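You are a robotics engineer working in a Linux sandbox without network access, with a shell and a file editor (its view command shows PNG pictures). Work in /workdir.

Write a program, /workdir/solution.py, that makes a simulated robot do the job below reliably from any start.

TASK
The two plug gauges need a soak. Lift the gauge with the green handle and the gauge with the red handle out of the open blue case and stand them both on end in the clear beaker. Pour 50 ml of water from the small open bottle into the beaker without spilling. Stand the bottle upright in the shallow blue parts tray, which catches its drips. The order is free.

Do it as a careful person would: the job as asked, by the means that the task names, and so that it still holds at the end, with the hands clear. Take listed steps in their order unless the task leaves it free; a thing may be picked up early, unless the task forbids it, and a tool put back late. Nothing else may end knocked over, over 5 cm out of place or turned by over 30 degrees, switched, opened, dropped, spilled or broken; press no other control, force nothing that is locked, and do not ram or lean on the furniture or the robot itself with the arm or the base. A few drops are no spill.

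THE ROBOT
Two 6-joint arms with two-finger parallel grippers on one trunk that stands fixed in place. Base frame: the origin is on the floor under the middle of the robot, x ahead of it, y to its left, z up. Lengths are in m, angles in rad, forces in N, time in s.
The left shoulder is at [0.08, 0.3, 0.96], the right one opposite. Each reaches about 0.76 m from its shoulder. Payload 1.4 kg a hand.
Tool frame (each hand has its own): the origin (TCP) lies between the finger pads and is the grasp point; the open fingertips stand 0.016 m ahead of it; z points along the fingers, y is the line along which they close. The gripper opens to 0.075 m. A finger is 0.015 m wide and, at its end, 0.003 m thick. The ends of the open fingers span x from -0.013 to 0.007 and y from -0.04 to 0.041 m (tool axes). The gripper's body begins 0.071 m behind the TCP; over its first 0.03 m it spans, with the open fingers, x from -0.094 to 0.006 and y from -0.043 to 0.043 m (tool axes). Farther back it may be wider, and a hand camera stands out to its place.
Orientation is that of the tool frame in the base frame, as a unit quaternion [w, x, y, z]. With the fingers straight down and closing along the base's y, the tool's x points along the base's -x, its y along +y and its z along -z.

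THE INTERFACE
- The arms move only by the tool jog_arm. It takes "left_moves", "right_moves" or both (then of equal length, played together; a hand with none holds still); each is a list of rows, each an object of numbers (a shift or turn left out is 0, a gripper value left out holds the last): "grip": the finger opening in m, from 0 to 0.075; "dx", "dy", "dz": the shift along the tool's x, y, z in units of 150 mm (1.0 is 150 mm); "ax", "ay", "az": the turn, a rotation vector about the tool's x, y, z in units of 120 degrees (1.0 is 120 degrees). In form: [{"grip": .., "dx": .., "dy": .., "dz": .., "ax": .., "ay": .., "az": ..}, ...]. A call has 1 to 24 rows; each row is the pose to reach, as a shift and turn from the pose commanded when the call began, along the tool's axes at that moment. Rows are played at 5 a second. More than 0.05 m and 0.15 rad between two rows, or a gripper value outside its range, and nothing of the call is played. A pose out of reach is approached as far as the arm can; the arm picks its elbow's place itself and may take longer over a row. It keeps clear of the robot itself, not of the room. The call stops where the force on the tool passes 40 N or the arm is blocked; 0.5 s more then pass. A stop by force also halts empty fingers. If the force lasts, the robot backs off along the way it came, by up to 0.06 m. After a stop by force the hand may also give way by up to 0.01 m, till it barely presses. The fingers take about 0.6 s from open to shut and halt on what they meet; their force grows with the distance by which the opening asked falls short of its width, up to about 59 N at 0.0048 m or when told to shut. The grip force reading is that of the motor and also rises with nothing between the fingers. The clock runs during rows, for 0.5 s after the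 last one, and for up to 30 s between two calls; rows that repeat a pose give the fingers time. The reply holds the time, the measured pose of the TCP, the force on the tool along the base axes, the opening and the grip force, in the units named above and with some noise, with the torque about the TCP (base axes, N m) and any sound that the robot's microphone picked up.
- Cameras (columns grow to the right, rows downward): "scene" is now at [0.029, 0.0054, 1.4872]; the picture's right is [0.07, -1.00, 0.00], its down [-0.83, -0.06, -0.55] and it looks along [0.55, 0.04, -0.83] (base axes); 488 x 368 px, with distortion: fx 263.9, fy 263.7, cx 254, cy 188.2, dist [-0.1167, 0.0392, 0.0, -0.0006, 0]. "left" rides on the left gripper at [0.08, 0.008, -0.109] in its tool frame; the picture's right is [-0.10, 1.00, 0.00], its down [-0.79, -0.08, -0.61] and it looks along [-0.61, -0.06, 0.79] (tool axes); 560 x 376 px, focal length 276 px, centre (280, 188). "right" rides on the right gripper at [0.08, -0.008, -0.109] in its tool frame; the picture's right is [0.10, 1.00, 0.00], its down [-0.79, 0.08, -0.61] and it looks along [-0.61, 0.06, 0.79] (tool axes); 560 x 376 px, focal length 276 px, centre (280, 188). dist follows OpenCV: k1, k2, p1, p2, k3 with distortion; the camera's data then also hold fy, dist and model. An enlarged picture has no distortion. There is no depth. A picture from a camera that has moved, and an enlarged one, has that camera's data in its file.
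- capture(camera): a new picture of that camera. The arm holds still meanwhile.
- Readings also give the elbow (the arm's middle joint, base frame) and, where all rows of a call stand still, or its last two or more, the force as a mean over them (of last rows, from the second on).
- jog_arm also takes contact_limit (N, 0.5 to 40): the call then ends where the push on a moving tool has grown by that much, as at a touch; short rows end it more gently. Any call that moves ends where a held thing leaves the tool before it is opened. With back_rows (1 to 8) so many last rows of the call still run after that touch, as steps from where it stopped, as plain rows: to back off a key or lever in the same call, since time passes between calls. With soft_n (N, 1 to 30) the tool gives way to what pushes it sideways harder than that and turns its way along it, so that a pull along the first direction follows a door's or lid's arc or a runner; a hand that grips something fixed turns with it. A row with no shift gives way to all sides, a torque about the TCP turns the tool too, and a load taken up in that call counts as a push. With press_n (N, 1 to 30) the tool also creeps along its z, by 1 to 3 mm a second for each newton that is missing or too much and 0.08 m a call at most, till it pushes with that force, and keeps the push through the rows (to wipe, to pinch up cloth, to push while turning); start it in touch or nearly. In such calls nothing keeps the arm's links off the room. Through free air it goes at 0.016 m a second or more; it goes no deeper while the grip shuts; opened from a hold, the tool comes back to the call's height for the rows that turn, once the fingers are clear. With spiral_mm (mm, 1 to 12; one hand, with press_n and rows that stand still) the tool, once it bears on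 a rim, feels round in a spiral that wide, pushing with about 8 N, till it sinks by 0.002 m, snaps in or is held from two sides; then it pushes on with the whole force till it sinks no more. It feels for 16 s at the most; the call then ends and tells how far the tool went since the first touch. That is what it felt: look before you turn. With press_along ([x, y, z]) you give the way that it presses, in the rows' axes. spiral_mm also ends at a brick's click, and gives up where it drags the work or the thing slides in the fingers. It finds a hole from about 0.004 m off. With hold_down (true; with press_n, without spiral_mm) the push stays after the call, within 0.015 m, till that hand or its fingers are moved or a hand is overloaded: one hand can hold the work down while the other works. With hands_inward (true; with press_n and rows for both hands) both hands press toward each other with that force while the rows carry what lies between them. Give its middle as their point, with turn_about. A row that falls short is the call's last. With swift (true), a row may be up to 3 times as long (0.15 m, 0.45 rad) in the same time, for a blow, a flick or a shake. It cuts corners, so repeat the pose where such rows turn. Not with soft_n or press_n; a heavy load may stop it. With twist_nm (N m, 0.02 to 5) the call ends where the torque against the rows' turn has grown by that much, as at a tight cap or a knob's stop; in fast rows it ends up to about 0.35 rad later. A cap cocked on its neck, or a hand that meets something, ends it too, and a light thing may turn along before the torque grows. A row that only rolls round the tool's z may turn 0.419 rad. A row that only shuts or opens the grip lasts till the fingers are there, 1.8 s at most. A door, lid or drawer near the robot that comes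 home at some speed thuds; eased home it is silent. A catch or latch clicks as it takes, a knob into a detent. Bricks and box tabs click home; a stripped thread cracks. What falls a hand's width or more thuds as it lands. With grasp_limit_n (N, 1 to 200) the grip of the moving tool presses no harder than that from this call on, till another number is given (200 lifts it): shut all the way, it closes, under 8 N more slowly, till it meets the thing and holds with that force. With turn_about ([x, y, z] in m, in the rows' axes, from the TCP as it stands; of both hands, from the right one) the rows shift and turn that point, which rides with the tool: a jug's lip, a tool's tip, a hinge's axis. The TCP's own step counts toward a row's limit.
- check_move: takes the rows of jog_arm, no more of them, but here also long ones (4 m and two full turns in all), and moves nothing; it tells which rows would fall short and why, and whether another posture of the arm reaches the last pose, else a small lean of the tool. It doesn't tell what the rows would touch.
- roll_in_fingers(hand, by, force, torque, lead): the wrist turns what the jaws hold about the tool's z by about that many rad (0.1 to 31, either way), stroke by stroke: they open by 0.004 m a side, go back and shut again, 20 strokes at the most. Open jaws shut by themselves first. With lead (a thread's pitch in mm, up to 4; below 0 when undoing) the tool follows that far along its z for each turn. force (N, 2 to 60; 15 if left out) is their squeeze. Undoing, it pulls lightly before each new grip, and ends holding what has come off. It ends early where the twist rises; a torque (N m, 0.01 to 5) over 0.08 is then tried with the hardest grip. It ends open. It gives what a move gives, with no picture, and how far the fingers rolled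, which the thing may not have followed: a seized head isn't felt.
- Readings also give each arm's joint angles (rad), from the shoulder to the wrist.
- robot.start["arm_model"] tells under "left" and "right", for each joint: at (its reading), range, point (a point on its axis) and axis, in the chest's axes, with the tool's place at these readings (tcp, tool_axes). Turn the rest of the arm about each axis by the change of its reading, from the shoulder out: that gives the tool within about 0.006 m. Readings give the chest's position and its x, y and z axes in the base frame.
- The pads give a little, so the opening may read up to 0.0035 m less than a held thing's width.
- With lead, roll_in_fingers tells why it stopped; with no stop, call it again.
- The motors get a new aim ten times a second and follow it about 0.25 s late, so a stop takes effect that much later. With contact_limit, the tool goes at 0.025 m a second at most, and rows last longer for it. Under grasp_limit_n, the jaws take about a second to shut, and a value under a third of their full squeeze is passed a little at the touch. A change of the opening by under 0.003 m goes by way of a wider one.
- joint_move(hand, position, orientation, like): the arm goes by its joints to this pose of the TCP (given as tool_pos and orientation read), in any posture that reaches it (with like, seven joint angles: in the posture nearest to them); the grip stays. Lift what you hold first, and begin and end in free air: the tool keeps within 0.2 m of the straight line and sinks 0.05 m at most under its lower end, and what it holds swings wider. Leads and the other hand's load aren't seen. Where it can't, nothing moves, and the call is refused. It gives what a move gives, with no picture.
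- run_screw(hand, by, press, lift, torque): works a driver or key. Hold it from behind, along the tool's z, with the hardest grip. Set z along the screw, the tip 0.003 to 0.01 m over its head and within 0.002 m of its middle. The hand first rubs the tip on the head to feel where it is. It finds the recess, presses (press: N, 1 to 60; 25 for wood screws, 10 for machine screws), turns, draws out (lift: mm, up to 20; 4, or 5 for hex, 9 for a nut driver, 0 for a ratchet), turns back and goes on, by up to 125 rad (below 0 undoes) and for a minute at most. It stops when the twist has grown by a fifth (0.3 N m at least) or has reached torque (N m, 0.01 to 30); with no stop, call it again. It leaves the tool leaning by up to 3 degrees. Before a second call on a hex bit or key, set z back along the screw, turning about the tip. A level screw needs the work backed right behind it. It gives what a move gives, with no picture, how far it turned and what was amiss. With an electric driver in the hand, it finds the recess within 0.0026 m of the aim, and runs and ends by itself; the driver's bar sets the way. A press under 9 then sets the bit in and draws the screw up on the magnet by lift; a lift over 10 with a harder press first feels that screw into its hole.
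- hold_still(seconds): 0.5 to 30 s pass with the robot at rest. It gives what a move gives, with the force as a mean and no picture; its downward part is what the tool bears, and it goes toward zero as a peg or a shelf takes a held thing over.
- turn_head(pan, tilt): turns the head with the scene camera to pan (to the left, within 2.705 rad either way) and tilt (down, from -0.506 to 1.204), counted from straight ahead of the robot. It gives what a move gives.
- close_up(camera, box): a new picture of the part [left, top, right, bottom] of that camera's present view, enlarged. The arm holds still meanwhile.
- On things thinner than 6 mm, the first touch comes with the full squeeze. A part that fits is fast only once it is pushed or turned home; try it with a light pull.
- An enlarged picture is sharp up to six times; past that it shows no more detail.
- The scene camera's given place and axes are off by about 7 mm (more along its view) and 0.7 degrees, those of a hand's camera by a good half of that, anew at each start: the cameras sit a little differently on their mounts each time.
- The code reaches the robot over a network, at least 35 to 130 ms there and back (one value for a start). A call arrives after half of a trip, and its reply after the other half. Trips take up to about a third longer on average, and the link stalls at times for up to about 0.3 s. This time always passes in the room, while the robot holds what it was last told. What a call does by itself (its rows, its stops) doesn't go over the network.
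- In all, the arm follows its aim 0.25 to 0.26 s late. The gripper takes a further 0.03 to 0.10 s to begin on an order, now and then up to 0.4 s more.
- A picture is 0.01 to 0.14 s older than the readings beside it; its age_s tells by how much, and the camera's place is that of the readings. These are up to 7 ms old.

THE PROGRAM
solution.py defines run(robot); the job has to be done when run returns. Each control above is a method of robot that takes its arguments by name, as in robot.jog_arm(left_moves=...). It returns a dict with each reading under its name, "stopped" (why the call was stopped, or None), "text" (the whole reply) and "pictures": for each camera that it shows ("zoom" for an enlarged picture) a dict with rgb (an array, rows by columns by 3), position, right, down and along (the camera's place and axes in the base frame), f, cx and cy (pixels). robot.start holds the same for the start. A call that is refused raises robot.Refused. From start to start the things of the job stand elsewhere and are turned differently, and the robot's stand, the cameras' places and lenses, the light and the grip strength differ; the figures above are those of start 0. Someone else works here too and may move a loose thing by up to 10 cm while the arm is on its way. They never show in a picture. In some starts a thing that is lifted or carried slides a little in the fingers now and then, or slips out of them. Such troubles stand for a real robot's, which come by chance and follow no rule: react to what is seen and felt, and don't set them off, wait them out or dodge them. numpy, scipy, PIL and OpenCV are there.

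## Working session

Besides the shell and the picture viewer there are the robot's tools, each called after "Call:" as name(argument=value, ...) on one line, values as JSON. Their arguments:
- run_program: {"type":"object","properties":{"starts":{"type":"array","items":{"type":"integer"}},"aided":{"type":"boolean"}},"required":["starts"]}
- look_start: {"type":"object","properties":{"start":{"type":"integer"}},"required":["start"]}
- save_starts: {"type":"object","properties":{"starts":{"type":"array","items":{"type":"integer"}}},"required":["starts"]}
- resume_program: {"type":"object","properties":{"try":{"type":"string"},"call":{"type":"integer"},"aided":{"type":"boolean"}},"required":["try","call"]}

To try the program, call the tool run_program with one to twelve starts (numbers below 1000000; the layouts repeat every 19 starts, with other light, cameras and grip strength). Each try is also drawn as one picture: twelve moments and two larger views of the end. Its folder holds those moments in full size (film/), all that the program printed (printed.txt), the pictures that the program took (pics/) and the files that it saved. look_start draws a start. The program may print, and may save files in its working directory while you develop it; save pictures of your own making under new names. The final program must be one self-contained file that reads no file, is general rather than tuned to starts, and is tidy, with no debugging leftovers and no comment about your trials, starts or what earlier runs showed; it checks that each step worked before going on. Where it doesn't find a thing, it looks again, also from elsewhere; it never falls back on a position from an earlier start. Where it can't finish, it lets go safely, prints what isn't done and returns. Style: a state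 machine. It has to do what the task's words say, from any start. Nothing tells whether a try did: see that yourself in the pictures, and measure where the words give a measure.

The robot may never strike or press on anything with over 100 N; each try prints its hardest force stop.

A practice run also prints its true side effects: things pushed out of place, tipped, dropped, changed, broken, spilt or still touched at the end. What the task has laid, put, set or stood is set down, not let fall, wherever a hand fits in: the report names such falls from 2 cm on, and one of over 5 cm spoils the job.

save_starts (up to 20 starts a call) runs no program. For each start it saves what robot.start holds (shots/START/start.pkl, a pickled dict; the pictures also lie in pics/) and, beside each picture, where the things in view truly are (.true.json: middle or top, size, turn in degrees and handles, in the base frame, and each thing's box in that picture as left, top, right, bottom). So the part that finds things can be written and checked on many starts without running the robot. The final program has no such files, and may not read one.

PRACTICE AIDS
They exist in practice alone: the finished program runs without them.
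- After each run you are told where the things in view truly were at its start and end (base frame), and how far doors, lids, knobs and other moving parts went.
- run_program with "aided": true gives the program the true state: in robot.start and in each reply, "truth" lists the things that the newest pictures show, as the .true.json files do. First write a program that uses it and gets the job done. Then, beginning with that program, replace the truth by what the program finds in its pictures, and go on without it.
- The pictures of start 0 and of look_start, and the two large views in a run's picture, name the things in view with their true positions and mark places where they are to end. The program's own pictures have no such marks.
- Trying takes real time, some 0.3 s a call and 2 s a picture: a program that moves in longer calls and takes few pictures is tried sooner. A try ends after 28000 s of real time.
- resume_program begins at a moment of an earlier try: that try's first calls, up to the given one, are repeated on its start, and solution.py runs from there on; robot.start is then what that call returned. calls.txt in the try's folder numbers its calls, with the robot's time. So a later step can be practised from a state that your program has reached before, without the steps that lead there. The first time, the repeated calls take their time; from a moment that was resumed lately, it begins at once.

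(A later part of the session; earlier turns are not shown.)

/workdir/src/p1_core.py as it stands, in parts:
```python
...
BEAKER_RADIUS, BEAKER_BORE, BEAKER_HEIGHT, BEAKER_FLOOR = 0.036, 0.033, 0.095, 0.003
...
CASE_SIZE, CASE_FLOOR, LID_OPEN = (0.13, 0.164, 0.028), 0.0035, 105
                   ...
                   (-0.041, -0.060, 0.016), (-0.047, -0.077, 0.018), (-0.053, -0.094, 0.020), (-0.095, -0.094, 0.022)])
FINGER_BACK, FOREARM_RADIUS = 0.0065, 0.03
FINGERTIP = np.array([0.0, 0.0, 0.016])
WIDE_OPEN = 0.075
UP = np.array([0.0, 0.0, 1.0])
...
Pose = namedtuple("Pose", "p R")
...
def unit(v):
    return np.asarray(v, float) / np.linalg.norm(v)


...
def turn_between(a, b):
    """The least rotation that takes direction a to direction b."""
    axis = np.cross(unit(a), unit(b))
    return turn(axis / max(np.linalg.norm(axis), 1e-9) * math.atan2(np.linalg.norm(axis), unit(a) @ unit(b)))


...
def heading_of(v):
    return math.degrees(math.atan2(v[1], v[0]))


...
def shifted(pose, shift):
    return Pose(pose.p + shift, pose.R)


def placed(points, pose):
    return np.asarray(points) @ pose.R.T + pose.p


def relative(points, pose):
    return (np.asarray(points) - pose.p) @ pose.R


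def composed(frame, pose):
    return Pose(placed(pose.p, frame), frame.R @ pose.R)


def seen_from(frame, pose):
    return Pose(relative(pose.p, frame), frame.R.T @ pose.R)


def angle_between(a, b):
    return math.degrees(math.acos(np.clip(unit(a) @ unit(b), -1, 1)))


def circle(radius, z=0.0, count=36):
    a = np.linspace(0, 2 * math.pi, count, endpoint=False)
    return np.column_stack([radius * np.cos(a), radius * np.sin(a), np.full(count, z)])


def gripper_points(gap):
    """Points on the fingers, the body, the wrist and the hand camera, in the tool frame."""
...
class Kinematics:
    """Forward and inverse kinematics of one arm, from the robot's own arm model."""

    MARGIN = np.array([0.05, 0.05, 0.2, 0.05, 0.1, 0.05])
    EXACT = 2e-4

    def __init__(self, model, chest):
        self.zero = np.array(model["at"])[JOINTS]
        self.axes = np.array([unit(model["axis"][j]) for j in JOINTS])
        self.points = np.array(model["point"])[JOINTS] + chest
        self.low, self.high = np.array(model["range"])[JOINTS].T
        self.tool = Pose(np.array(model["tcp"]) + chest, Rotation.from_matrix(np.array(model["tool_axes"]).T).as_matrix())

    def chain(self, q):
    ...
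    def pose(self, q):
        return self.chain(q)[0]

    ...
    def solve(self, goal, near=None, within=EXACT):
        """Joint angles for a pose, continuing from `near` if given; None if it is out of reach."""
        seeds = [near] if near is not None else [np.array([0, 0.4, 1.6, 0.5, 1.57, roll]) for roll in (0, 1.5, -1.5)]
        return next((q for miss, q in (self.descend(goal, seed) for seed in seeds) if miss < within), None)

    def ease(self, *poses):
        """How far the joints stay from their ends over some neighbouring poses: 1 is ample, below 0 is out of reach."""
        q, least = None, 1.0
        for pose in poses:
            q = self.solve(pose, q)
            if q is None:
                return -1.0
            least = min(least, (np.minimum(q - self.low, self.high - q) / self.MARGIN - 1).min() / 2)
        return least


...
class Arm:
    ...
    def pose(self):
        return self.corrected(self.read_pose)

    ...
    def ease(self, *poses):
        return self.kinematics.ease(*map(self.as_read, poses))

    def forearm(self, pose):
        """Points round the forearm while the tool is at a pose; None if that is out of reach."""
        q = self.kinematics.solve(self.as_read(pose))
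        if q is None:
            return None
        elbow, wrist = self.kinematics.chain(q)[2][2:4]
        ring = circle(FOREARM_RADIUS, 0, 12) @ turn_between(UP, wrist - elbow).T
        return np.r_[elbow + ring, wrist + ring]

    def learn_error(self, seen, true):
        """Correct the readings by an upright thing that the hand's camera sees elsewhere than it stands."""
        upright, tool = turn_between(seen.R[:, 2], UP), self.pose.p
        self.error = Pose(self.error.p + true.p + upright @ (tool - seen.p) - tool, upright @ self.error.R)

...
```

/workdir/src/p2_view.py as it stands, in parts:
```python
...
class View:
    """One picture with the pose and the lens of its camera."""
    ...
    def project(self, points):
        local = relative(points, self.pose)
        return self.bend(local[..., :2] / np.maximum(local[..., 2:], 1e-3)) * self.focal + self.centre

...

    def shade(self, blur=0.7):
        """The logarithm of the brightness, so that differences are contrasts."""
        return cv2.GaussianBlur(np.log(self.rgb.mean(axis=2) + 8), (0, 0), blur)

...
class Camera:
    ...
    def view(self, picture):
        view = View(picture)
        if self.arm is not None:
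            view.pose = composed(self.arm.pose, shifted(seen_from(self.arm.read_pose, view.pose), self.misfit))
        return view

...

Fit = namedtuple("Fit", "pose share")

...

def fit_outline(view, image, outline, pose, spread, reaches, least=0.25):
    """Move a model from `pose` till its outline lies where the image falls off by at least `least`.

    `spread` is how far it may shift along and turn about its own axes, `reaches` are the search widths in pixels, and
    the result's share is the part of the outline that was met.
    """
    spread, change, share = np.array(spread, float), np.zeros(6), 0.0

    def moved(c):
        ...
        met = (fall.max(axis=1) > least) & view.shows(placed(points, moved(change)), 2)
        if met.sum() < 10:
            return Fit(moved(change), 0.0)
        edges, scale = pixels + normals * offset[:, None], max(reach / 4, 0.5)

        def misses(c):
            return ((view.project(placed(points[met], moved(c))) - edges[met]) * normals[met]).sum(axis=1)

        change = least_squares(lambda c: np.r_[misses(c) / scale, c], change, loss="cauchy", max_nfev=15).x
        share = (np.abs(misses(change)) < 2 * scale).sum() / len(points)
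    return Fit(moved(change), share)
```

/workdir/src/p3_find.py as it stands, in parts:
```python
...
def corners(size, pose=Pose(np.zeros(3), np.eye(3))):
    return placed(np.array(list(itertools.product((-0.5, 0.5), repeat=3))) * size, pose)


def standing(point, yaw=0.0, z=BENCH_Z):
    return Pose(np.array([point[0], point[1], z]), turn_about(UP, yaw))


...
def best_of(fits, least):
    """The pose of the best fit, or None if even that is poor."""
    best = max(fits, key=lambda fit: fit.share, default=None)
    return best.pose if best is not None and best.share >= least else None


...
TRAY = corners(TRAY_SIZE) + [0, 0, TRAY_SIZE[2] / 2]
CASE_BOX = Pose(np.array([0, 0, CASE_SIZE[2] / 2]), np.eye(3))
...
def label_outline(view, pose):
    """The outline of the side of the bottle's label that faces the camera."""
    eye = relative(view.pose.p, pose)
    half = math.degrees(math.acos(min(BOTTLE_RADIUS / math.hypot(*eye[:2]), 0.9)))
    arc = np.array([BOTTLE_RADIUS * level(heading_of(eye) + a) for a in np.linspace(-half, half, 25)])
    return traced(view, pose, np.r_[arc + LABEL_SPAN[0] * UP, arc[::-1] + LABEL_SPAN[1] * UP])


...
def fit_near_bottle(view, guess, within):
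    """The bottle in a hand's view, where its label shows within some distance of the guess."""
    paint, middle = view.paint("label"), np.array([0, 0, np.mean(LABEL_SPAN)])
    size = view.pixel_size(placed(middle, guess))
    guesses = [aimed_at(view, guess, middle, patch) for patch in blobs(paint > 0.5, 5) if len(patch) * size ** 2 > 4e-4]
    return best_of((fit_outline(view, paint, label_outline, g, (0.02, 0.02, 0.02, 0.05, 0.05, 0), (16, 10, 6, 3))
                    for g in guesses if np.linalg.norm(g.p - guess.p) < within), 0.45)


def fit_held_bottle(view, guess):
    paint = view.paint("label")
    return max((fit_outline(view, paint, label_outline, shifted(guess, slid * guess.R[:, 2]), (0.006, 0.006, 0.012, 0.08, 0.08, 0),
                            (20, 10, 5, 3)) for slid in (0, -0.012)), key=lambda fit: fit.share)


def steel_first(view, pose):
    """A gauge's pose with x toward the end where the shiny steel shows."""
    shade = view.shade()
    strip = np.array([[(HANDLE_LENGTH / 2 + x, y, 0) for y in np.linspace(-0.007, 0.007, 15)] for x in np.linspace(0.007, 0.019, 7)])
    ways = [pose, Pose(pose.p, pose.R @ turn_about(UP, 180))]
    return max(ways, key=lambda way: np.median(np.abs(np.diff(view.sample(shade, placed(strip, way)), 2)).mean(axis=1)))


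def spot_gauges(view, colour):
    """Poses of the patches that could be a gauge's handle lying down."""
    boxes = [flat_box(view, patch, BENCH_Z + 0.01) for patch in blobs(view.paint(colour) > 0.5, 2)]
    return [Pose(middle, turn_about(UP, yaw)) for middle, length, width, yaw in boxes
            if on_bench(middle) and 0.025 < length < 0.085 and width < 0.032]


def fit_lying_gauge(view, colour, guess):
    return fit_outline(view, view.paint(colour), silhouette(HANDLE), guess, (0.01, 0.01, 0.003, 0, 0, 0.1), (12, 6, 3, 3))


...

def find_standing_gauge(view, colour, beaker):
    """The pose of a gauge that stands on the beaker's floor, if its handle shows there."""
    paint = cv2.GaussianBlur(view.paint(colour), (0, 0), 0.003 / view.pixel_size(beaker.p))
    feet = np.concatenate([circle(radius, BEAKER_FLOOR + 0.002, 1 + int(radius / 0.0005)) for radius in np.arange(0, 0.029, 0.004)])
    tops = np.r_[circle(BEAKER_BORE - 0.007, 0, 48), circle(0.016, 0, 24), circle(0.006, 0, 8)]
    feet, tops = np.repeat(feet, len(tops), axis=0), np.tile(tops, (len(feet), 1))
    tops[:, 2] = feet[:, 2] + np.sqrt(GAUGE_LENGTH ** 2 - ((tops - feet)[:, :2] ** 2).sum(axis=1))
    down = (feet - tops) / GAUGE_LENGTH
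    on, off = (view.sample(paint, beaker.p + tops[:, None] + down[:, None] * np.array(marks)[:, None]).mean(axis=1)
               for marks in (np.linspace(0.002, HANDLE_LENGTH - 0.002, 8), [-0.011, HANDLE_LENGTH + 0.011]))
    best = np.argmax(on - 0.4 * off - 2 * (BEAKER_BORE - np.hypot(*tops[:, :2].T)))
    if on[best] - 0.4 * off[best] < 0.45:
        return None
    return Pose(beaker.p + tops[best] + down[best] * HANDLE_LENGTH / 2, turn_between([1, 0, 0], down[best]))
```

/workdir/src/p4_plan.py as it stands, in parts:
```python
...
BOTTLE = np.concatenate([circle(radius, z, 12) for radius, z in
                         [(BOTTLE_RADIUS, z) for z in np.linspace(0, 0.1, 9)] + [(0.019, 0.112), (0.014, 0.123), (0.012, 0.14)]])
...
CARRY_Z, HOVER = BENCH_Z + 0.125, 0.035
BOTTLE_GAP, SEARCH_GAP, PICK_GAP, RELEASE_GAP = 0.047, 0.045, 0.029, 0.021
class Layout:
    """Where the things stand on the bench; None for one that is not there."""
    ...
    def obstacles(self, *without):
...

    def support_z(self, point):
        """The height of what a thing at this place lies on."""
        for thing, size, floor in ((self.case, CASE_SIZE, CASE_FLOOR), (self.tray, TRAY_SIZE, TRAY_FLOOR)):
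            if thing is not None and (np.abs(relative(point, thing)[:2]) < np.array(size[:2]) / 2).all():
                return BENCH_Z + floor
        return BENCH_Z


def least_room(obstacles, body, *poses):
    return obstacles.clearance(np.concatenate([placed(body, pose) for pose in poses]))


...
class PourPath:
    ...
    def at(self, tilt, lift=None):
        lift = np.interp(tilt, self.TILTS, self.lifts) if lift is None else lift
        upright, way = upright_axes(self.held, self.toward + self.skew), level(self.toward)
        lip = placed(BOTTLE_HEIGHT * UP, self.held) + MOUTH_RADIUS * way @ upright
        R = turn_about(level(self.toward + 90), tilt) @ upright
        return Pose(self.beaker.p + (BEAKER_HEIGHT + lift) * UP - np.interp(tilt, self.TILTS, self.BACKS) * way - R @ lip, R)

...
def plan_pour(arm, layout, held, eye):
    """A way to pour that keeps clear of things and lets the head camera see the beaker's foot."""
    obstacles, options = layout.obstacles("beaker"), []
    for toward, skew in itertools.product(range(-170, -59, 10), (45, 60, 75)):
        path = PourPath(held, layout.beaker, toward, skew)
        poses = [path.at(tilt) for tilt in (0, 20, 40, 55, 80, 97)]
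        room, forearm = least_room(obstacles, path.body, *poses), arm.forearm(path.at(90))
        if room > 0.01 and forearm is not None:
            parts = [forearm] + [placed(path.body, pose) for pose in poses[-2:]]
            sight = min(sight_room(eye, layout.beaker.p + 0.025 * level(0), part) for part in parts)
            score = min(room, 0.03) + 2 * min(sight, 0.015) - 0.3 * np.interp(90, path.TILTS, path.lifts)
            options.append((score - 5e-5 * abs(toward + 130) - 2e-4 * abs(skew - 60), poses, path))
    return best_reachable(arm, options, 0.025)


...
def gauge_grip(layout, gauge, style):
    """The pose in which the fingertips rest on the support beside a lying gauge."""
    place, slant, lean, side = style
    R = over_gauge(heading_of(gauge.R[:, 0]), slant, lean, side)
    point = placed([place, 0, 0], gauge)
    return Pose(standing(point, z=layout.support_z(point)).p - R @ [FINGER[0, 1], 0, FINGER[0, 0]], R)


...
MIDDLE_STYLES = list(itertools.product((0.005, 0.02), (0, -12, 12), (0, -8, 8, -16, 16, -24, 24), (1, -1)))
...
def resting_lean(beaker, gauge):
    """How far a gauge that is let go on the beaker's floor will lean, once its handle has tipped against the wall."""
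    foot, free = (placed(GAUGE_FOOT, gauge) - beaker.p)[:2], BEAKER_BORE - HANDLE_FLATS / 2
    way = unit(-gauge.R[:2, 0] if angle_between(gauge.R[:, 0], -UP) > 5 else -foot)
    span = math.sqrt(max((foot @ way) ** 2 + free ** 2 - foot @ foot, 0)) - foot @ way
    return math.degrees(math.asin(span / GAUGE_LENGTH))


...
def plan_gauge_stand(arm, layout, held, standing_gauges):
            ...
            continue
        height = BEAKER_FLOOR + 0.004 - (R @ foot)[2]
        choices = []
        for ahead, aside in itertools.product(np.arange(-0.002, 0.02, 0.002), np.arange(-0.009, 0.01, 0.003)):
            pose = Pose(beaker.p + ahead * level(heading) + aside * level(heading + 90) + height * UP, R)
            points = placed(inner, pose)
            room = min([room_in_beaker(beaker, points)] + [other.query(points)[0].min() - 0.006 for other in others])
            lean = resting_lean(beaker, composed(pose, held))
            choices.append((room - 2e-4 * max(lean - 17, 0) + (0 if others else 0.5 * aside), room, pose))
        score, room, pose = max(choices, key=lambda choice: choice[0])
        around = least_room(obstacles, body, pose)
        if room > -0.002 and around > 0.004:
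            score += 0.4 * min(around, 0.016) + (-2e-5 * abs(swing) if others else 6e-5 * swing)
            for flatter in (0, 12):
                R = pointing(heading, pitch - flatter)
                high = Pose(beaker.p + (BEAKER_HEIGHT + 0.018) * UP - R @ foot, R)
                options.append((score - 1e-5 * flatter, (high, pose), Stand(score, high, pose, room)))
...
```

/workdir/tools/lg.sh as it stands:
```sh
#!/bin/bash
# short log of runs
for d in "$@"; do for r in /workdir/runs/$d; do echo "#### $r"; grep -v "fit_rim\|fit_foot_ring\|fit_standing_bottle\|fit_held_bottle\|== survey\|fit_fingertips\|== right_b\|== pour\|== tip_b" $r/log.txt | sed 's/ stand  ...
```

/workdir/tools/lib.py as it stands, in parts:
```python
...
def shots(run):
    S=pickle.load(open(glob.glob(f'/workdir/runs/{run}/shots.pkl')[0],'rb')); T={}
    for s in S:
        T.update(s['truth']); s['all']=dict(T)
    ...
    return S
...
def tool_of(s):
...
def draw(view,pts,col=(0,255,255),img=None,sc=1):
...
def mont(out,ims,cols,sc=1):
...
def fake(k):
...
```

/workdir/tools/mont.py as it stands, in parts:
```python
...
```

View /workdir/runs/011_start2/film.png

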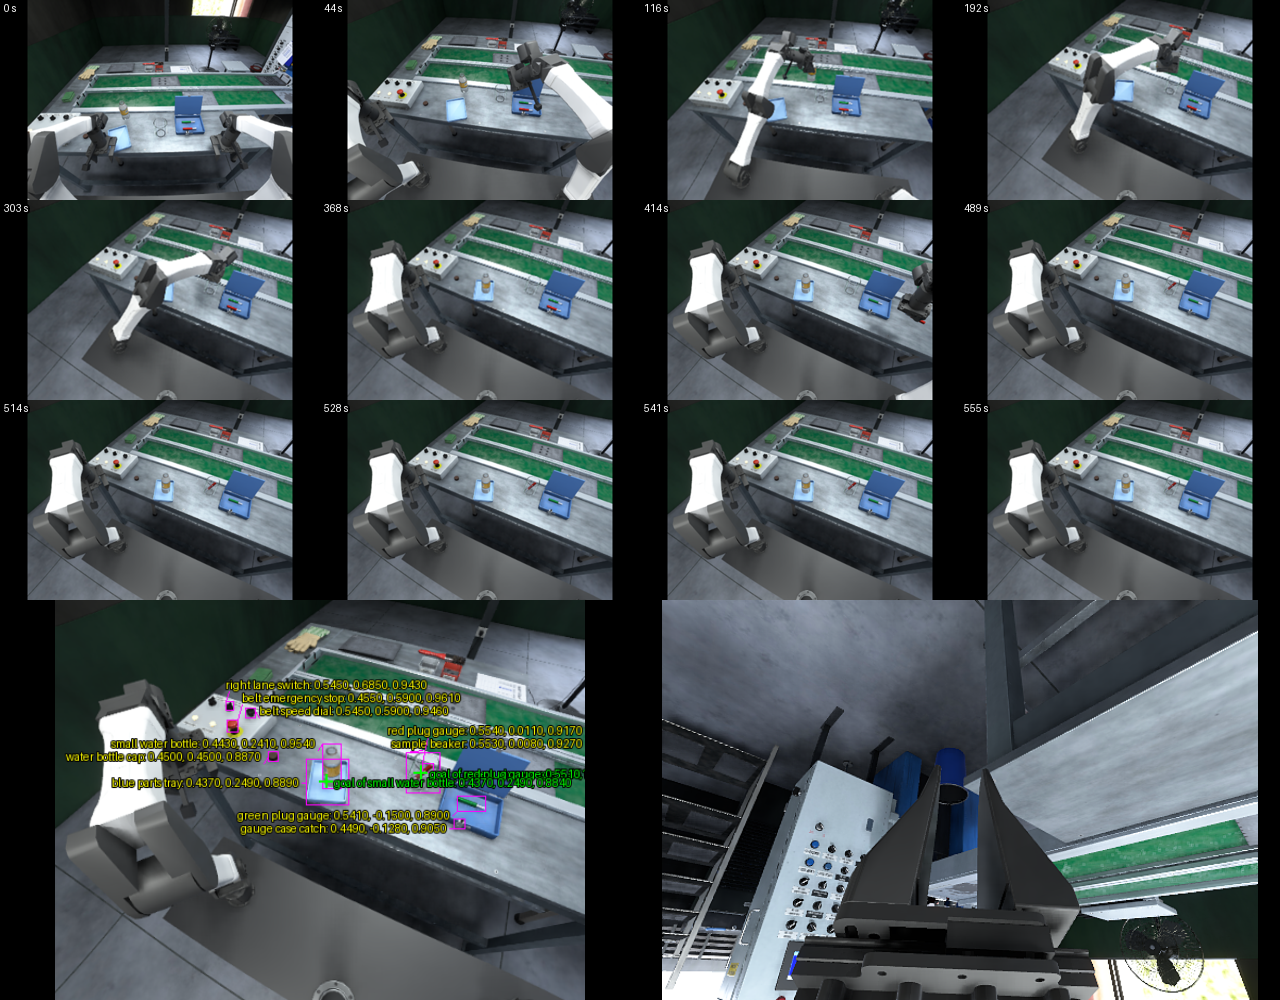

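```bash
cd /workdir; cat >> tools/lib.py <<'E'
def hv(s):
    v=View(s['pic']); tool=tool_of(s); err=Pose(*s['error']); true=Pose(tool.p+err.p,err.R@tool.R)
    v.pose=composed(true,shifted(seen_from(tool,v.pose),s['misfit'])); return v,true
def lay_of(s):
    lay=Layout()
    for k,p in s['lay'].items(): setattr(lay,k,p and Pose(*p))
    return lay
E
cat > /tmp/t25.py <<'E'
exec(open('/workdir/tools/lib.py').read())
ims=[]
for run,ii in (('011_start2',(26,27,32,40)),('011_start1',None),('009_start0',(17,18,23,39))):
    S=shots(run)
    if ii is None:
        c=[i for i,s in enumerate(S) if s['cam']=='left' and s['hb'] is not None and not s['zoom']]; ii=(c[0]-1,c[0],c[3],c[7])
    for i in ii:
        s=S[i]; v,tool=hv(s)
        if s['hb']: f=fit_held_bottle(v,composed(tool,Pose(*s['hb']))).pose
        else: f=fit_near_bottle(v,lay_of(s).bottle,.05)
        im=draw(v,placed(label_outline(v,f)[:,:3],f),(255,255,0),sc=1.5)
        ims.append(im[100:564,260:580])
mont('/workdir/view/a.png',ims,6,0.68)
E
python3 /tmp/t25.py | cut -c1-330
```

```text
(no output)
```

View /workdir/view/a.png

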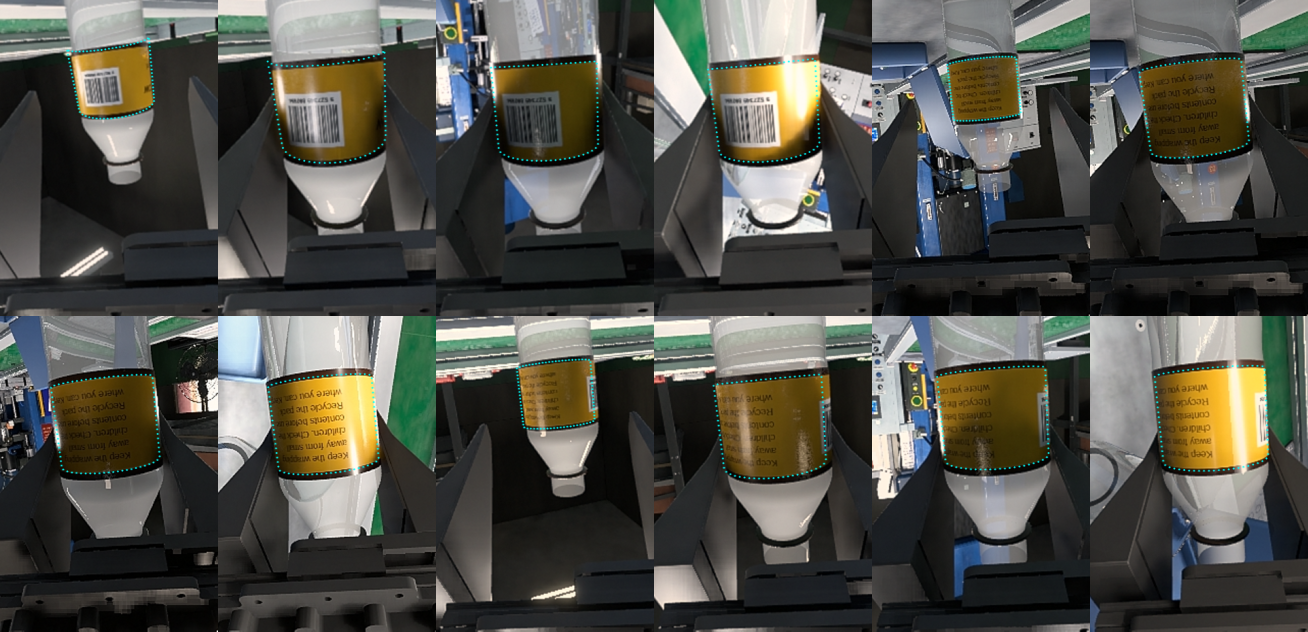

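```bash
cd /workdir; cat > /tmp/t26.py <<'E'
exec(open('/workdir/tools/lib.py').read())
S=shots('011_start2')
for i in (32,35,40,41,48,55): print(i,S[i]['read']['left_joint angles'],S[i]['read']['left_force'])
for run,k in (('011_start1',1),('011_start2',2)):
    S=shots(run); s,T,L,A,_=fake(k)
    i=[i for i,s in enumerate(S) if s['tag']=='seek_gauge' and s['zoom'] and s['colour']=='green'][0]
    lay=lay_of(S[i]); v=View(S[i]['pic'])
    G=steel_first(v,best_of((fit_lying_gauge(v,'green',standing(g.p,heading_of(g.R[:,0]),.89)) for g in spot_gauges(v,'green')),.55))
    print(run,'case',lay.case.p,heading_of(lay.case.R[:,0]),'gauge',G.p,heading_of(G.R[:,0]),'rel',relative(G.p,lay.case))
    ob=lay.obstacles('bench'); out=[]
    for st in MIDDLE_STYLES:
        g=gauge_grip(lay,G,st); h=shifted(g,HOVER*UP)
        out.append((round(1000*least_room(ob,gripper_points(PICK_GAP),g),1),round(1000*least_room(ob,gripper_points(SEARCH_GAP),h),1),round(A.ease(h,g),2),st))
    for o in sorted(out,key=lambda o:-min(o[:2]))[:8]: print(o)
E
python3 /tmp/t26.py | cut -c1-200; W=150 tools/lg.sh 011_start3 | sed -n '18,200p' | grep -v "== recover\|inspect_b\|plan_slant"| head -70
```

```text
32 [0.188, 0.733, 0.0, 0.902, 0.349, 0.688, -0.347] [-15.2, 1.5, -5.9]
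35 [0.419, 0.485, 0.0, 1.51, 0.047, 1.377, -1.145] [-0.3, 0.7, 0.0]
40 [0.475, 0.433, 0.0, 1.787, -0.38, 1.485, -1.428] [2.1, -0.5, 0.0]
41 [0.216, 0.775, 0.0, 0.623, 0.716, 0.782, -0.518] [-11.4, 3.0, -9.0]
48 [0.202, 0.833, 0.0, 0.59, 0.716, 0.74, -0.494] [4.3, 0.3, 1.1]
55 [0.204, 0.695, 0.0, 0.773, 0.668, 0.782, -0.546] [-2.9, 1.5, -4.0]
011_start1 case [ 0.5116 -0.1493  0.88  ] 1.048820511901315 gauge [ 0.5689 -0.1497  0.8441] -89.60674398429558 rel [ 0.0573 -0.0015 -0.0359]
(np.float64(-2.5), np.float64(0.1), -1.0, (0.005, 0, -16, -1))
(np.float64(-2.5), np.float64(0.3), -1.0, (0.005, -12, -16, -1))
(np.float64(-2.5), np.float64(0.9), -1.0, (0.005, 12, -16, -1))
(np.float64(-2.5), np.float64(0.5), -1.0, (0.02, 0, -16, -1))
(np.float64(-2.5), np.float64(0.1), -1.0, (0.02, -12, -16, -1))
(np.float64(-2.5), np.float64(1.0), -1.0, (0.02, 12, -16, 1))
(np.float64(-2.5), np.float64(0.8), -1.0, (0.02, 12, -16, -1))
(np.float64(-2.6), np.float64(1.1), -1.0, (0.005, 12, -16, 1))
011_start2 case [ 0.5201 -0.154   0.88  ] 1.3301543910784768 gauge [ 0.5643 -0.149   0.8623] -90.11384182786095 rel [ 0.0443  0.004  -0.0177]
(np.float64(0.2), np.float64(2.3), 1.0, (0.02, 0, 24, 1))
(np.float64(0.2), np.float64(2.3), 1.0, (0.02, -12, 24, -1))
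(np.float64(0.2), np.float64(2.3), 1.0, (0.02, 12, 24, 1))
(np.float64(-0.1), np.float64(2.1), 1.0, (0.02, 0, 24, -1))
(np.float64(-0.2), np.float64(1.9), 1.0, (0.005, 0, 24, 1))
(np.float64(-0.2), np.float64(1.9), 1.0, (0.005, -12, 24, -1))
(np.float64(-0.2), np.float64(1.9), 1.0, (0.005, 12, 24, 1))
(np.float64(-0.4), np.float64(1.7), 1.0, (0.005, 0, 24, -1))
[65 128s] == stand_bottle bottle
[69 146s] lower_till_touch True at [0.3834 0.2348 0.9686] pressing [2.9 1.1 5. ]
[69 147s] set_gap left 0.0745 short [2.9 0.7 3.8]
[74 156s] == seek_gauge red
[76 156s] == grip_gauge red
[79 168s] SETBACK the case has been moved
[84 176s] == seek_gauge red
[86 176s] == grip_gauge red
[89 186s] SETBACK the case has been moved
[94 196s] == seek_gauge red
[96 196s] == grip_gauge red
[99 207s] SETBACK the case has been moved
[104 216s] == seek_gauge red
[106 216s] == grip_gauge red
[109 227s] SETBACK the case has been moved
[114 236s] == seek_gauge red
[116 236s] == grip_gauge red
[119 247s] SETBACK the case has been moved
[124 256s] == seek_gauge green
[126 256s] == grip_gauge green
[130 274s] fit_near_gauge [-0.5 10.6 -6.1] -88.8
[131 275s] fit_near_gauge [-1.6 -3.2  9.1] -89.2
[131 280s] lower_till_touch True at [ 0.4899 -0.0895  0.9042] pressing [-0.3  0.2  1.8]
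[131 282s] set_gap right 0.0136 short [-0.6 -0.1  1.8]
[132 283s] fit_held_gauge [ 4.7 -0.   0.5] 2.1deg 0.57 end [-30.3   1.5   9.1] slant -0 est-true [ 4.5 -0.8  5.1] lean 90 true tilt 29 z [0.911, 0.931
[132 283s] == lay_gauge green
[133 292s] fit_held_gauge [ 6.3  0.  -1. ] 1.5deg 0.74 end [-24.1  -0.4   9.1] slant -0 est-true [2.  5.1 0.9] lean 89 true tilt 12 z [1.009, 1.027] a
[136 304s] lower_till_touch True at [ 0.4391 -0.267   0.8976] pressing [ 0.2 -0.2  4.5]
[136 306s] set_gap right 0.0294 short [ 0.1 -0.5  2.1]
[136 307s] == grip_gauge green
[137 309s] fit_near_gauge [ 0.8 -4.9 -2.4] 99.8
[137 317s] lower_till_touch True at [ 0.4405 -0.2977  0.8965] pressing [-0.5 -0.2  4.6]
[137 318s] set_gap right 0.0133 short [-1.5  0.5  4. ]
[138 320s] fit_held_gauge [ 1.8 -0.   0.3] 0.5deg 0.81 end [-1.8  0.   8.4] slant 34 est-true [-2.   3.2  2.9] lean 91 true tilt 33 z [0.909, 0.929] a
[138 320s] == stand_gauge green
[138 320s] plan_gauge_stand 90/44 room 5.1 off [ 6.   6.  90.4] foot [-6.7 -0.6  7. ] rest 19
[142 334s] fit_held_gauge [-3.  0. -0.] 0.3deg 0.82 end [-4.3  0.1  6.8] slant 34 est-true [-0.6 -5.1  4.1] lean 10 true tilt 83 z [0.991, 1.073] at [
[142 340s] set_gap right 0.0216 short [1.2 0.5 2.3]
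[147 351s] find_standing_gauge green foot [20.1 19.5  5. ] top [ 3.4 25.8 83. ] lean 13 est-true [13.7  5.7 -0. ] true tilt 77 z [0.883, 0.965] at [-2
[147 351s] == finish look round
```

```bash
cd /workdir; for k in 1 2; do W=210 tools/lg.sh 011_start$k | sed -n '/== seek_gauge red/,/== seek_gauge green/p' | grep -v "== \|inspect_b"; done; grep "fit_foot_ring" runs/011_start1/log.txt | awk '{print $2,$(NF-2),$NF}' | tr '\n' ';' ; echo;  grep "fit_foot_ring" runs/011_start3/log.txt | awk '{print $2,$(NF-2),$NF}' | tr '\n' ';'; grep -h learn_error runs/011_*/log.txt
```

```text
[123 255s] plan_slant 34
[127 271s] fit_near_gauge [-6.5  2.1  2.4] -84.9
[127 280s] lower_till_touch True at [ 0.4862 -0.1524  0.8972] pressing [2.3 2.4 6.7]
[127 282s] set_gap right 0.0138 short [3.2 2.8 6.2]
[128 284s] fit_held_gauge [-0.3  0.   1.4] 1.2deg 0.71 end [44.3 -1.9  9. ] slant 0 est-true [ 7.   1.9 -2.5] lean 89 true tilt 26 z [0.918, 0.937] at [  28. -217.]
[129 293s] fit_held_gauge [-1.1  0.  -0.9] 0.4deg 0.55 end [45.5 -0.9  9. ] slant 0 est-true [16.3 -0.9 -4. ] lean 89 true tilt 9 z [1.017, 1.038] at [ -65. -353.]
[132 306s] lower_till_touch True at [ 0.3992 -0.2823  0.896 ] pressing [3.6 0.9 6. ]
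[132 308s] set_gap right 0.0288 short [3.8 0.8 5.9]
[133 319s] fit_near_gauge [-6.9 13.9 -0.2] 97.5
[134 320s] fit_near_gauge [0.5 1.5 1. ] 97.5
[134 326s] lower_till_touch True at [ 0.398  -0.3126  0.9002] pressing [1.1 1.  5.4]
[134 328s] set_gap right 0.0134 short [0.6 2.2 4.9]
[135 329s] fit_held_gauge [-0.3  0.  -0.9] 0.8deg 0.70 end [-3.5 -0.5  7.3] slant 34 est-true [ 6.5 15.5  5.7] lean 91 true tilt 33 z [0.912, 0.932] at [ -61. -353.]
[135 329s] plan_gauge_stand 88/44 room 3.0 off [ 6.   9.  88.3] foot [-7.4  0.   7. ] rest 18
[139 345s] fit_held_gauge [-4.4  0.   0.3] 0.6deg 0.78 end [-7.2 -0.4  4.8] slant 34 est-true [ 2.9 -1.   4.9] lean 3 true tilt 90 z [0.994, 1.074] at [-3.  0.]
[139 345s] plan_gauge_stand 88/44 room 1.4 off [ 8.   9.  83.9] foot [-8.3  2.8  7. ] rest 16
[140 347s] fit_held_gauge [ 0.1 -0.  -0.6] 0.0deg 0.84 end [-7.1 -1.   4.9] slant 34 est-true [ 3.8 -1.4  4.8] lean 2 true tilt 89 z [0.99, 1.07] at [-3.  0.]
[140 354s] set_gap right 0.0211 short [3.5 1.6 3.7]
[145 365s] find_standing_gauge red foot [-11.2   4.4   5. ] top [ 9.9 24.  79.6] lean 21 est-true [-0.6  1.2 -1.7] true tilt 72 z [0.883, 0.964] at [ 0. 13.]
[141 369s] plan_slant 34
[145 388s] fit_near_gauge [-14.3  12.9  20.5] -91.2
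[146 392s] fit_near_gauge [ 0.6 -2.5 -0.8] -90.9
[146 400s] lower_till_touch True at [ 0.4922 -0.1425  0.9019] pressing [-1.  -0.5  8.1]
[146 402s] set_gap right 0.0139 short [-1.1 -0.3  8.1]
[147 404s] fit_held_gauge [-0.8  0.  -0.1] 0.4deg 0.75 end [30.6 -0.1 16. ] slant -12 est-true [4.9 4.1 2.3] lean 90 true tilt 29 z [0.911, 0.931] at [ -71. -155.]
[148 413s] fit_held_gauge [-1.   0.   1.5] 0.5deg 0.81 end [31.5 -1.4 16.2] slant -12 est-true [5.2 1.  1.4] lean 92 true tilt 21 z [1.01, 1.03] at [-139. -290.]
[151 425s] lower_till_touch True at [ 0.4207 -0.2949  0.896 ] pressing [-0.4 -1.   2.7]
[151 427s] set_gap right 0.0287 short [-2.1 -1.2  0.9]
[152 436s] fit_near_gauge [2.5 4.5 1.5] 79.8
[152 444s] lower_till_touch True at [ 0.4177 -0.3255  0.898 ] pressing [1.3 0.6 6. ]
[152 446s] set_gap right 0.0137 short [1.1 0.8 6. ]
[153 448s] fit_held_gauge [ 0.  -0.   0.2] 0.4deg 0.88 end [-3.2  0.4  7.4] slant 34 est-true [6.2 5.3 4.7] lean 91 true tilt 30 z [0.91, 0.93] at [-138. -289.]
[153 448s] plan_gauge_stand 76/41 room 2.9 off [ 6.   9.  88.8] foot [-7.7  5.9  7. ] rest 15
[157 465s] fit_held_gauge [-1.2 -0.  -1.4] 0.0deg 0.69 end [-4.2 -1.   6.7] slant 34 est-true [-1.6 -9.4  2.5] lean 5 true tilt 95 z [0.985, 1.066] at [4. 4.]
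[157 474s] set_gap right 0.0209 short [-0.7  1.4 -3.7]
[162 485s] find_standing_gauge red foot [-11.1  21.3   5. ] top [ 20.6 -15.8  68.4] lean 38 est-true [ 3.8 -0.3 -0.3] true tilt 85 z [0.882, 0.951] at [1. 3.]
14s] ml 0.0;67s] 0.0 70.3;69s] 0.0 71.8;72s] 0.1 73.8;75s] 0.1 76.2;78s] 0.0 78.0;81s] 0.1 79.9;84s] 0.1 82.2;87s] 0.1 83.9;99s] 0.2 0.4;120s] 0.0 75.8;123s] 0.0 77.8;126s] -0.7 79.7;129s] -0.5 81.9;132s] -0.4 83.7;134s] -0.3 85.6;137s] -0.7 87.6;139s] 14.7 87.7;142s] 17.4 89.1;145s] 19.7 91.1;147s] 40.5 91.1;159s] 49.1 0.4;178s] 42.7 82.8;181s] 42.7 83.8;184s] 42.8 84.2;187s] 42.8 85.4;190s] 42.7 86.1;193s] 42.7 87.0;196s] 42.7 87.6;198s] 42.7 88.2;201s] 42.7 88.9;204s] 42.7 89.7;207s] 42.8 90.1;210s] 42.8 91.1;213s] 42.7 91.8;216s] 43.2 92.4;217s] 47.4 92.4;229s] 49.1 0.2;255s] ml 49.7;
13s] ml 0.0;66s] 0.0 70.0;69s] 0.0 71.8;72s] 0.2 73.8;75s] 0.2 75.8;78s] 0.2 77.8;81s] 0.2 79.5;84s] 0.2 81.8;87s] 0.3 83.8;90s] 0.3 85.8;91s] 13.0 85.8;93s] 17.4 85.9;96s] 18.4 87.2;99s] 21.2 88.5;101s] 35.6 88.5;103s] 46.7 88.5;106s] 40.1 89.6;108s] 44.9 89.6;110s] 45.8 89.6;112s] 48.0 89.6;114s] 48.0 89.6;118s] 48.1 90.3;128s] 48.6 0.8;156s] ml 51.3;176s] ml 51.3;196s] ml 51.3;216s] ml 51.3;236s] ml 51.3;256s] ml 51.3;[12 24s] learn_error right [-17.7   2.5  12.7] [ 4.4 -0.1  0. ] scene off [-12.4  -0.6   0. ]
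[26 62s] learn_error left [-16.2  -3.8   3.6] [-0.1 -0.5  0. ] scene off [-12.4  -0.6   0. ]
[52 116s] learn_error left [-17.8  -0.9   6.5] [ 0.2 -1.1 -0. ] scene off [-12.5  -0.6   0. ]
[12 27s] learn_error right [-48.7  27.2 -11.9] [-3.5  2.3  0. ] scene off [-88.7   8.    0. ]
[22 50s] learn_error right [-5.3 -6.7  0.1] [-1.7 -0.1  0. ] scene off [-4.2 -4.8  0. ]
[35 92s] learn_error left [  1.4   0.3 -17.5] [0.7 5.3 0. ] scene off [-4.2 -4.8  0. ]
[51 143s] learn_error left [ -0.1  -4.9 -19.2] [0.7 5.2 0. ] scene off [-4.6 -6.6  0. ]
[65 192s] learn_error left [-1.8  4.3 -7.4] [1.8 3.8 0.1] scene off [-4.1 -2.9  0. ]
[89 248s] learn_error left [-3.7  1.4 -6.6] [2.1 3.7 0.1] scene off [-4.1 -2.9  0. ]
[107 294s] learn_error left [-3.2  2.9 -6.9] [1.8 3.8 0.1] scene off [-4.1 -2.9  0. ]
[12 23s] learn_error right [-5.4 -0.9  1.5] [-0.1  1.2  0. ] scene off [-3.4  1.5  0. ]
[26 61s] learn_error left [-6.3 -1.   1.4] [0.3 0.1 0. ] scene off [-3.4  1.5  0. ]
```

```bash
cd /workdir; python3 - <<'E'
def sub(p,*pairs):
    s=open(p).read()
    for a,b in pairs:
        if isinstance(a,tuple):
            i=s.index(a[0]); j=s.index(a[1],i) if a[1] else len(s); s=s[:i]+b+s[j:]
        else:
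            assert a in s,a; s=s.replace(a,b)
    open(p,'w').write(s)
open('tools/ed.py','w').write('''def sub(p,*pairs):
    p='/workdir/src/'+p+'.py'; s=open(p).read()
    for a,b in pairs:
        if isinstance(a,tuple):
            i=s.index(a[0]); j=s.index(a[1],i) if a[1] else len(s); s=s[:i]+b+s[j:]
        else:
            assert a in s,a; s=s.replace(a,b)
    open(p,'w').write(s)
''')
sub('src/p1_core.py',
('''    EXACT = 2e-4
''','''    AMPLE = np.array([0.15, 0.15, 0.85, 0.15, 0.3, 0.15])
    EXACT = 2e-4
'''),
("least = min(least, (np.minimum(q - self.low, self.high - q) / self.MARGIN - 1).min() / 2)",
 "least = min(least, *(np.minimum(q - self.low, self.high - q) - self.MARGIN) / (self.AMPLE - self.MARGIN))"),
(('    def forearm(self, pose):','    def learn_error'),'''    def limbs(self, q):
        """Points round the upper arm and round the forearm in a posture."""
        shoulder, elbow, wrist = self.kinematics.chain(q)[2][1:4]
        return [np.concatenate([end + circle(radius, 0, 12) @ turn_between(UP, b - a).T for end in (a, b)])
                for a, b, radius in ((shoulder, elbow, 0.05), (elbow, wrist, 0.03))]

'''),
("FINGER_BACK, FOREARM_RADIUS = 0.0065, 0.03\n","FINGER_BACK = 0.0065\n"))
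sub('src/p2_view.py',
('''        change = least_squares(lambda c: np.r_[misses(c) / scale, c], change, loss="cauchy", max_nfev=15).x
''','''        change = least_squares(lambda c: np.r_[tamed(misses(c) / scale), c], change, max_nfev=15).x
'''),
('''def fit_outline(''','''def tamed(misses):
    """Misses with the large ones made small, so that they can't rule a fit."""
    return np.sign(misses) * np.sqrt(np.log1p(misses ** 2))


def fit_outline('''),
('''    def shade(self, blur=0.7):''','''    def mask(self, *bodies):
        """The pixels that convex bodies cover."""
        mask = np.zeros(self.rgb.shape[:2], np.uint8)
        for points in bodies:
            ahead = np.linalg.norm(points - self.pose.p, axis=1) < 2 * relative(points, self.pose)[:, 2]
            if ahead.any():
                cv2.fillConvexPoly(mask, cv2.convexHull(np.rint(self.project(points[ahead])).astype(np.int32)), 1)
        return mask > 0

    def shade(self, blur=0.7):'''),
('''Fit = namedtuple(''','''def likeness(before, now, region, hidden, play):
    """How alike the edges in a region of two views are, shifted by up to `play` pixels; 1 if too few of them show."""
    old, new = (np.dstack(np.gradient(view.shade())) for view in (before, now))
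    seen = region & ~hidden
    if (old[seen] ** 2).sum() < 0.25 * (old[region] ** 2).sum() or not seen.any():
        return 1.0
    return max(unit(old[seen].ravel()) @ unit(np.roll(new, shift, (0, 1))[seen].ravel())
               for shift in itertools.product(range(-play, play + 1), repeat=2))


Fit = namedtuple('''))
sub('src/p3_find.py',
("(0.01, 0.01, 0.003, 0, 0, 0.1), (12, 6, 3, 3))","(0.01, 0.01, 0, 0, 0, 0.1), (12, 6, 3, 3))"),
("(0.02, 0.02, 0.02, 0.05, 0.05, 0), (16, 10, 6, 3))","(0.02, 0.02, 0.02, 0.015, 0.015, 0), (16, 10, 6, 3))"),
("(0.006, 0.006, 0.012, 0.08, 0.08, 0),","(0.003, 0.003, 0.012, 0, 0, 0),"),
("def find_standing_gauge(view, colour, beaker):\n    \"\"\"The pose of a gauge that stands on the beaker's floor, if its handle shows there.\"\"\"",
 "def find_standing_gauge(view, colour, beaker, likely_foot):\n    \"\"\"The pose of a gauge that stands on the beaker's floor, if its handle shows there.\"\"\""),
("best = np.argmax(on - 0.4 * off - 2 * (BEAKER_BORE - np.hypot(*tops[:, :2].T)))",
 "best = np.argmax(on - 0.4 * off + 2 * np.hypot(*tops[:, :2].T) - 4 * np.hypot(*(feet - likely_foot)[:, :2].T))"))
sub('src/p4_plan.py',
('''        room, forearm = least_room(obstacles, path.body, *poses), arm.forearm(path.at(90))
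        if room > 0.01 and forearm is not None:
            parts = [forearm] + [''','''        room, q = least_room(obstacles, path.body, *poses), arm.kinematics.solve(path.at(90))
        if room > 0.01 and q is not None:
            parts = arm.limbs(q) + ['''),
("angle_between(gauge.R[:, 0], -UP) > 5 else","angle_between(gauge.R[:, 0], -UP) > 9 else"),
("(0 if others else 0.5 * aside)","(0 if others else 0.5 * min(aside, 0.006))"),
('''    def support_z(self, point):''','''    def marks(self):
        """For each thing, points round a part that shows it well, and by how many pixels it may shift unheeded."""
        parts = {"case": (corners(CASE_SIZE, CASE_BOX), 3), "tray": (TRAY, 2), "beaker": (circle(0.032), 0),
                 "bottle": (np.r_[circle(0.028, 0.045), circle(0.028, 0.095)], 2)}
        return {name: (placed(parts[name][0], pose), parts[name][1]) for name, pose in vars(self).items() if pose is not None}

    def support_z(self, point):'''))
E
cat > /tmp/t27.py <<'E'
exec(open('/workdir/tools/lib.py').read())
for run,k in (('010_start0',0),('011_start1',1),('011_start2',2),('011_start3',3)):
    S=shots(run); s0,T,L,A,_=fake(k); bare=None
    for i,s in enumerate(S):
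        if s['cam']!='scene' or s['zoom']: continue
        if s['tag']=='survey': bare=View(s['pic']); continue
        if s['tag']=='seek_gauge': continue
        v=View(s['pic']); lay=lay_of(s); parts=[]
        for arm,h in ((L,s['hb']),(A,s['hg'])):
            arm.link.readings=s['read']; parts+=arm.limbs(arm.q)+[placed(gripper_points(arm.gap),arm.pose)]
        if s['hb']: parts.append(placed(BOTTLE,composed(L.pose,Pose(*s['hb']))))
        hid=cv2.dilate(v.mask(*parts).astype(np.uint8),np.ones((9,9)))>0
        print(run[-1],i,s['tag'][:8],*[f"{n[:4]} {likeness(bare,v,bare.mask(p),hid,pl):.2f}" for n,(p,pl) in lay.marks().items()],end=' | ' if i%2 else '\n')
        if (k,i) in((2,7),(3,76)): cv2.imwrite(f'/tmp/h{k}.png',np.clip(v.rgb[...,::-1]+hid[...,None]*np.array([0,0,60]),0,255).astype(np.uint8))
E
python3 /tmp/t27.py; python3 tools/mont.py view/a.png 2 1.3 /tmp/h2.png /tmp/h3.png
```

```text
0 7 sight_be case 1.00 tray 1.00 bott 1.00 beak 1.00 | 0 14 grip_gau case 0.98 tray 1.00 bott 1.00 beak 1.00
0 21 lay_gaug case 0.90 tray 1.00 bott 1.00 beak 1.00 | 0 26 stand_ga case 0.88 tray 1.00 bott 1.00 beak 1.00
0 37 grip_gau case 0.99 tray 1.00 bott 1.00 beak 1.00 | 0 44 lay_gaug case 0.84 tray 1.00 bott 1.00 beak 1.00
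0 49 stand_ga case 0.90 tray 1.00 bott 1.00 beak 1.00 | 1 7 sight_be case 1.00 tray 1.00 bott 1.00 beak 1.00 | 1 12 grip_bot case 1.00 tray 0.97 bott 1.00 beak 1.00
1 21 tip_bott case 1.00 tray 0.96 beak 1.00 | 1 47 tip_bott case 1.00 tray 0.95 beak 1.00 | 1 76 tip_bott case 1.00 tray 0.97 beak 1.00
1 112 stand_bo case 1.00 tray 0.98 beak 1.00
1 123 grip_gau case 0.99 tray 1.00 bott 1.00 beak 1.00 | 1 129 lay_gaug case 0.91 tray 1.00 bott 1.00 beak 1.00 | 1 135 stand_ga case 0.87 tray 1.00 bott 1.00 beak 0.99 | 2 7 sight_be case 1.00 tray 1.00 bott 1.00 beak 1.00 | 2 17 sight_be case 1.00 tray 1.00 bott 1.00 beak 1.00 | 2 22 grip_bot case 1.00 tray 0.68 bott 1.00 beak 1.00
2 30 tip_bott case 1.00 tray 0.95 beak 1.00
2 46 tip_bott case 1.00 tray 0.87 beak 0.99
2 60 tip_bott case 1.00 tray 0.95 beak 1.00
2 84 tip_bott case 1.00 tray 0.95 beak 1.00
2 102 tip_bott case 1.00 tray 0.95 beak 1.00
2 130 stand_bo case 1.00 tray 0.98 beak 1.00
2 141 grip_gau case 0.98 tray 1.00 bott 1.00 beak 1.00 | 2 148 lay_gaug case 0.90 tray 1.00 bott 1.00 beak 1.00
2 153 stand_ga case 0.90 tray 1.00 bott 1.00 beak 0.98 | 3 7 sight_be case 1.00 tray 1.00 bott 1.00 beak 1.00 | 3 12 grip_bot case 1.00 tray 1.00 bott 0.99 beak 1.00
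3 21 tip_bott case 1.00 tray 0.92 beak 1.00 | 3 65 stand_bo case 1.00 tray 0.98 beak 1.00 | 3 76 grip_gau case 0.98 tray 1.00 bott 1.00 beak 1.00
3 86 grip_gau case 0.98 tray 1.00 bott 1.00 beak 1.00
3 96 grip_gau case 0.98 tray 1.00 bott 1.00 beak 1.00
3 106 grip_gau case 0.98 tray 1.00 bott 1.00 beak 1.00
3 116 grip_gau case 0.98 tray 1.00 bott 1.00 beak 0.99
3 126 grip_gau case 0.97 tray 1.00 bott 1.00 beak 0.99
3 133 lay_gaug case 0.92 tray 1.00 bott 1.00 beak 1.00 | 3 138 stand_ga case 0.91 tray 1.00 bott 1.00 beak 0.99
```

```bash
cd /workdir; cat > /tmp/t28.py <<'E'
exec(open('/workdir/tools/lib.py').read())
S=shots('011_start2')
for i in range(5,14): print(i,S[i]['tag'],S[i]['cam'],S[i]['zoom'],S[i]['read']['t'],S[i]['truth'].get('sample beaker',{}).get('centre'),S[i]['read']['right_tool_pos'])
E
python3 /tmp/t28.py; sed -n 12,22p runs/011_start2/calls.txt
```

```text
5 survey scene False 14.1 [0.474, 0.017, 0.927] [0.1975, -0.4794, 1.0315]
6 survey scene True 14.1 [0.474, 0.017, 0.927] [0.1975, -0.4794, 1.0315]
7 sight_beaker scene False 22.1 [0.474, 0.017, 0.927] [0.3872, -0.0458, 1.0712]
8 sight_beaker scene True 22.1 [0.474, 0.017, 0.927] [0.3872, -0.0458, 1.0712]
9 sight_beaker scene True 22.1 [0.474, 0.017, 0.927] [0.3872, -0.0458, 1.0712]
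10 sight_beaker right False 27.3 [0.56, 0.004, 0.927] [0.3997, -0.0415, 1.0137]
11 sight_beaker right True 27.3 [0.56, 0.004, 0.927] [0.3997, -0.0415, 1.0137]
12 survey scene False 35.0 [0.56, 0.004, 0.927] [0.2005, -0.4766, 1.0335]
13 survey scene True 35.0 [0.56, 0.004, 0.927] [0.2005, -0.4766, 1.0335]
12 16.9 s close_up
13 22.1 s jog_arm
14 22.3 s capture
15 23.2 s close_up
16 23.4 s close_up
17 24.8 s jog_arm
18 25.6 s jog_arm
19 26.5 s jog_arm
20 27.3 s jog_arm
21 27.4 s capture
22 27.7 s close_up
```

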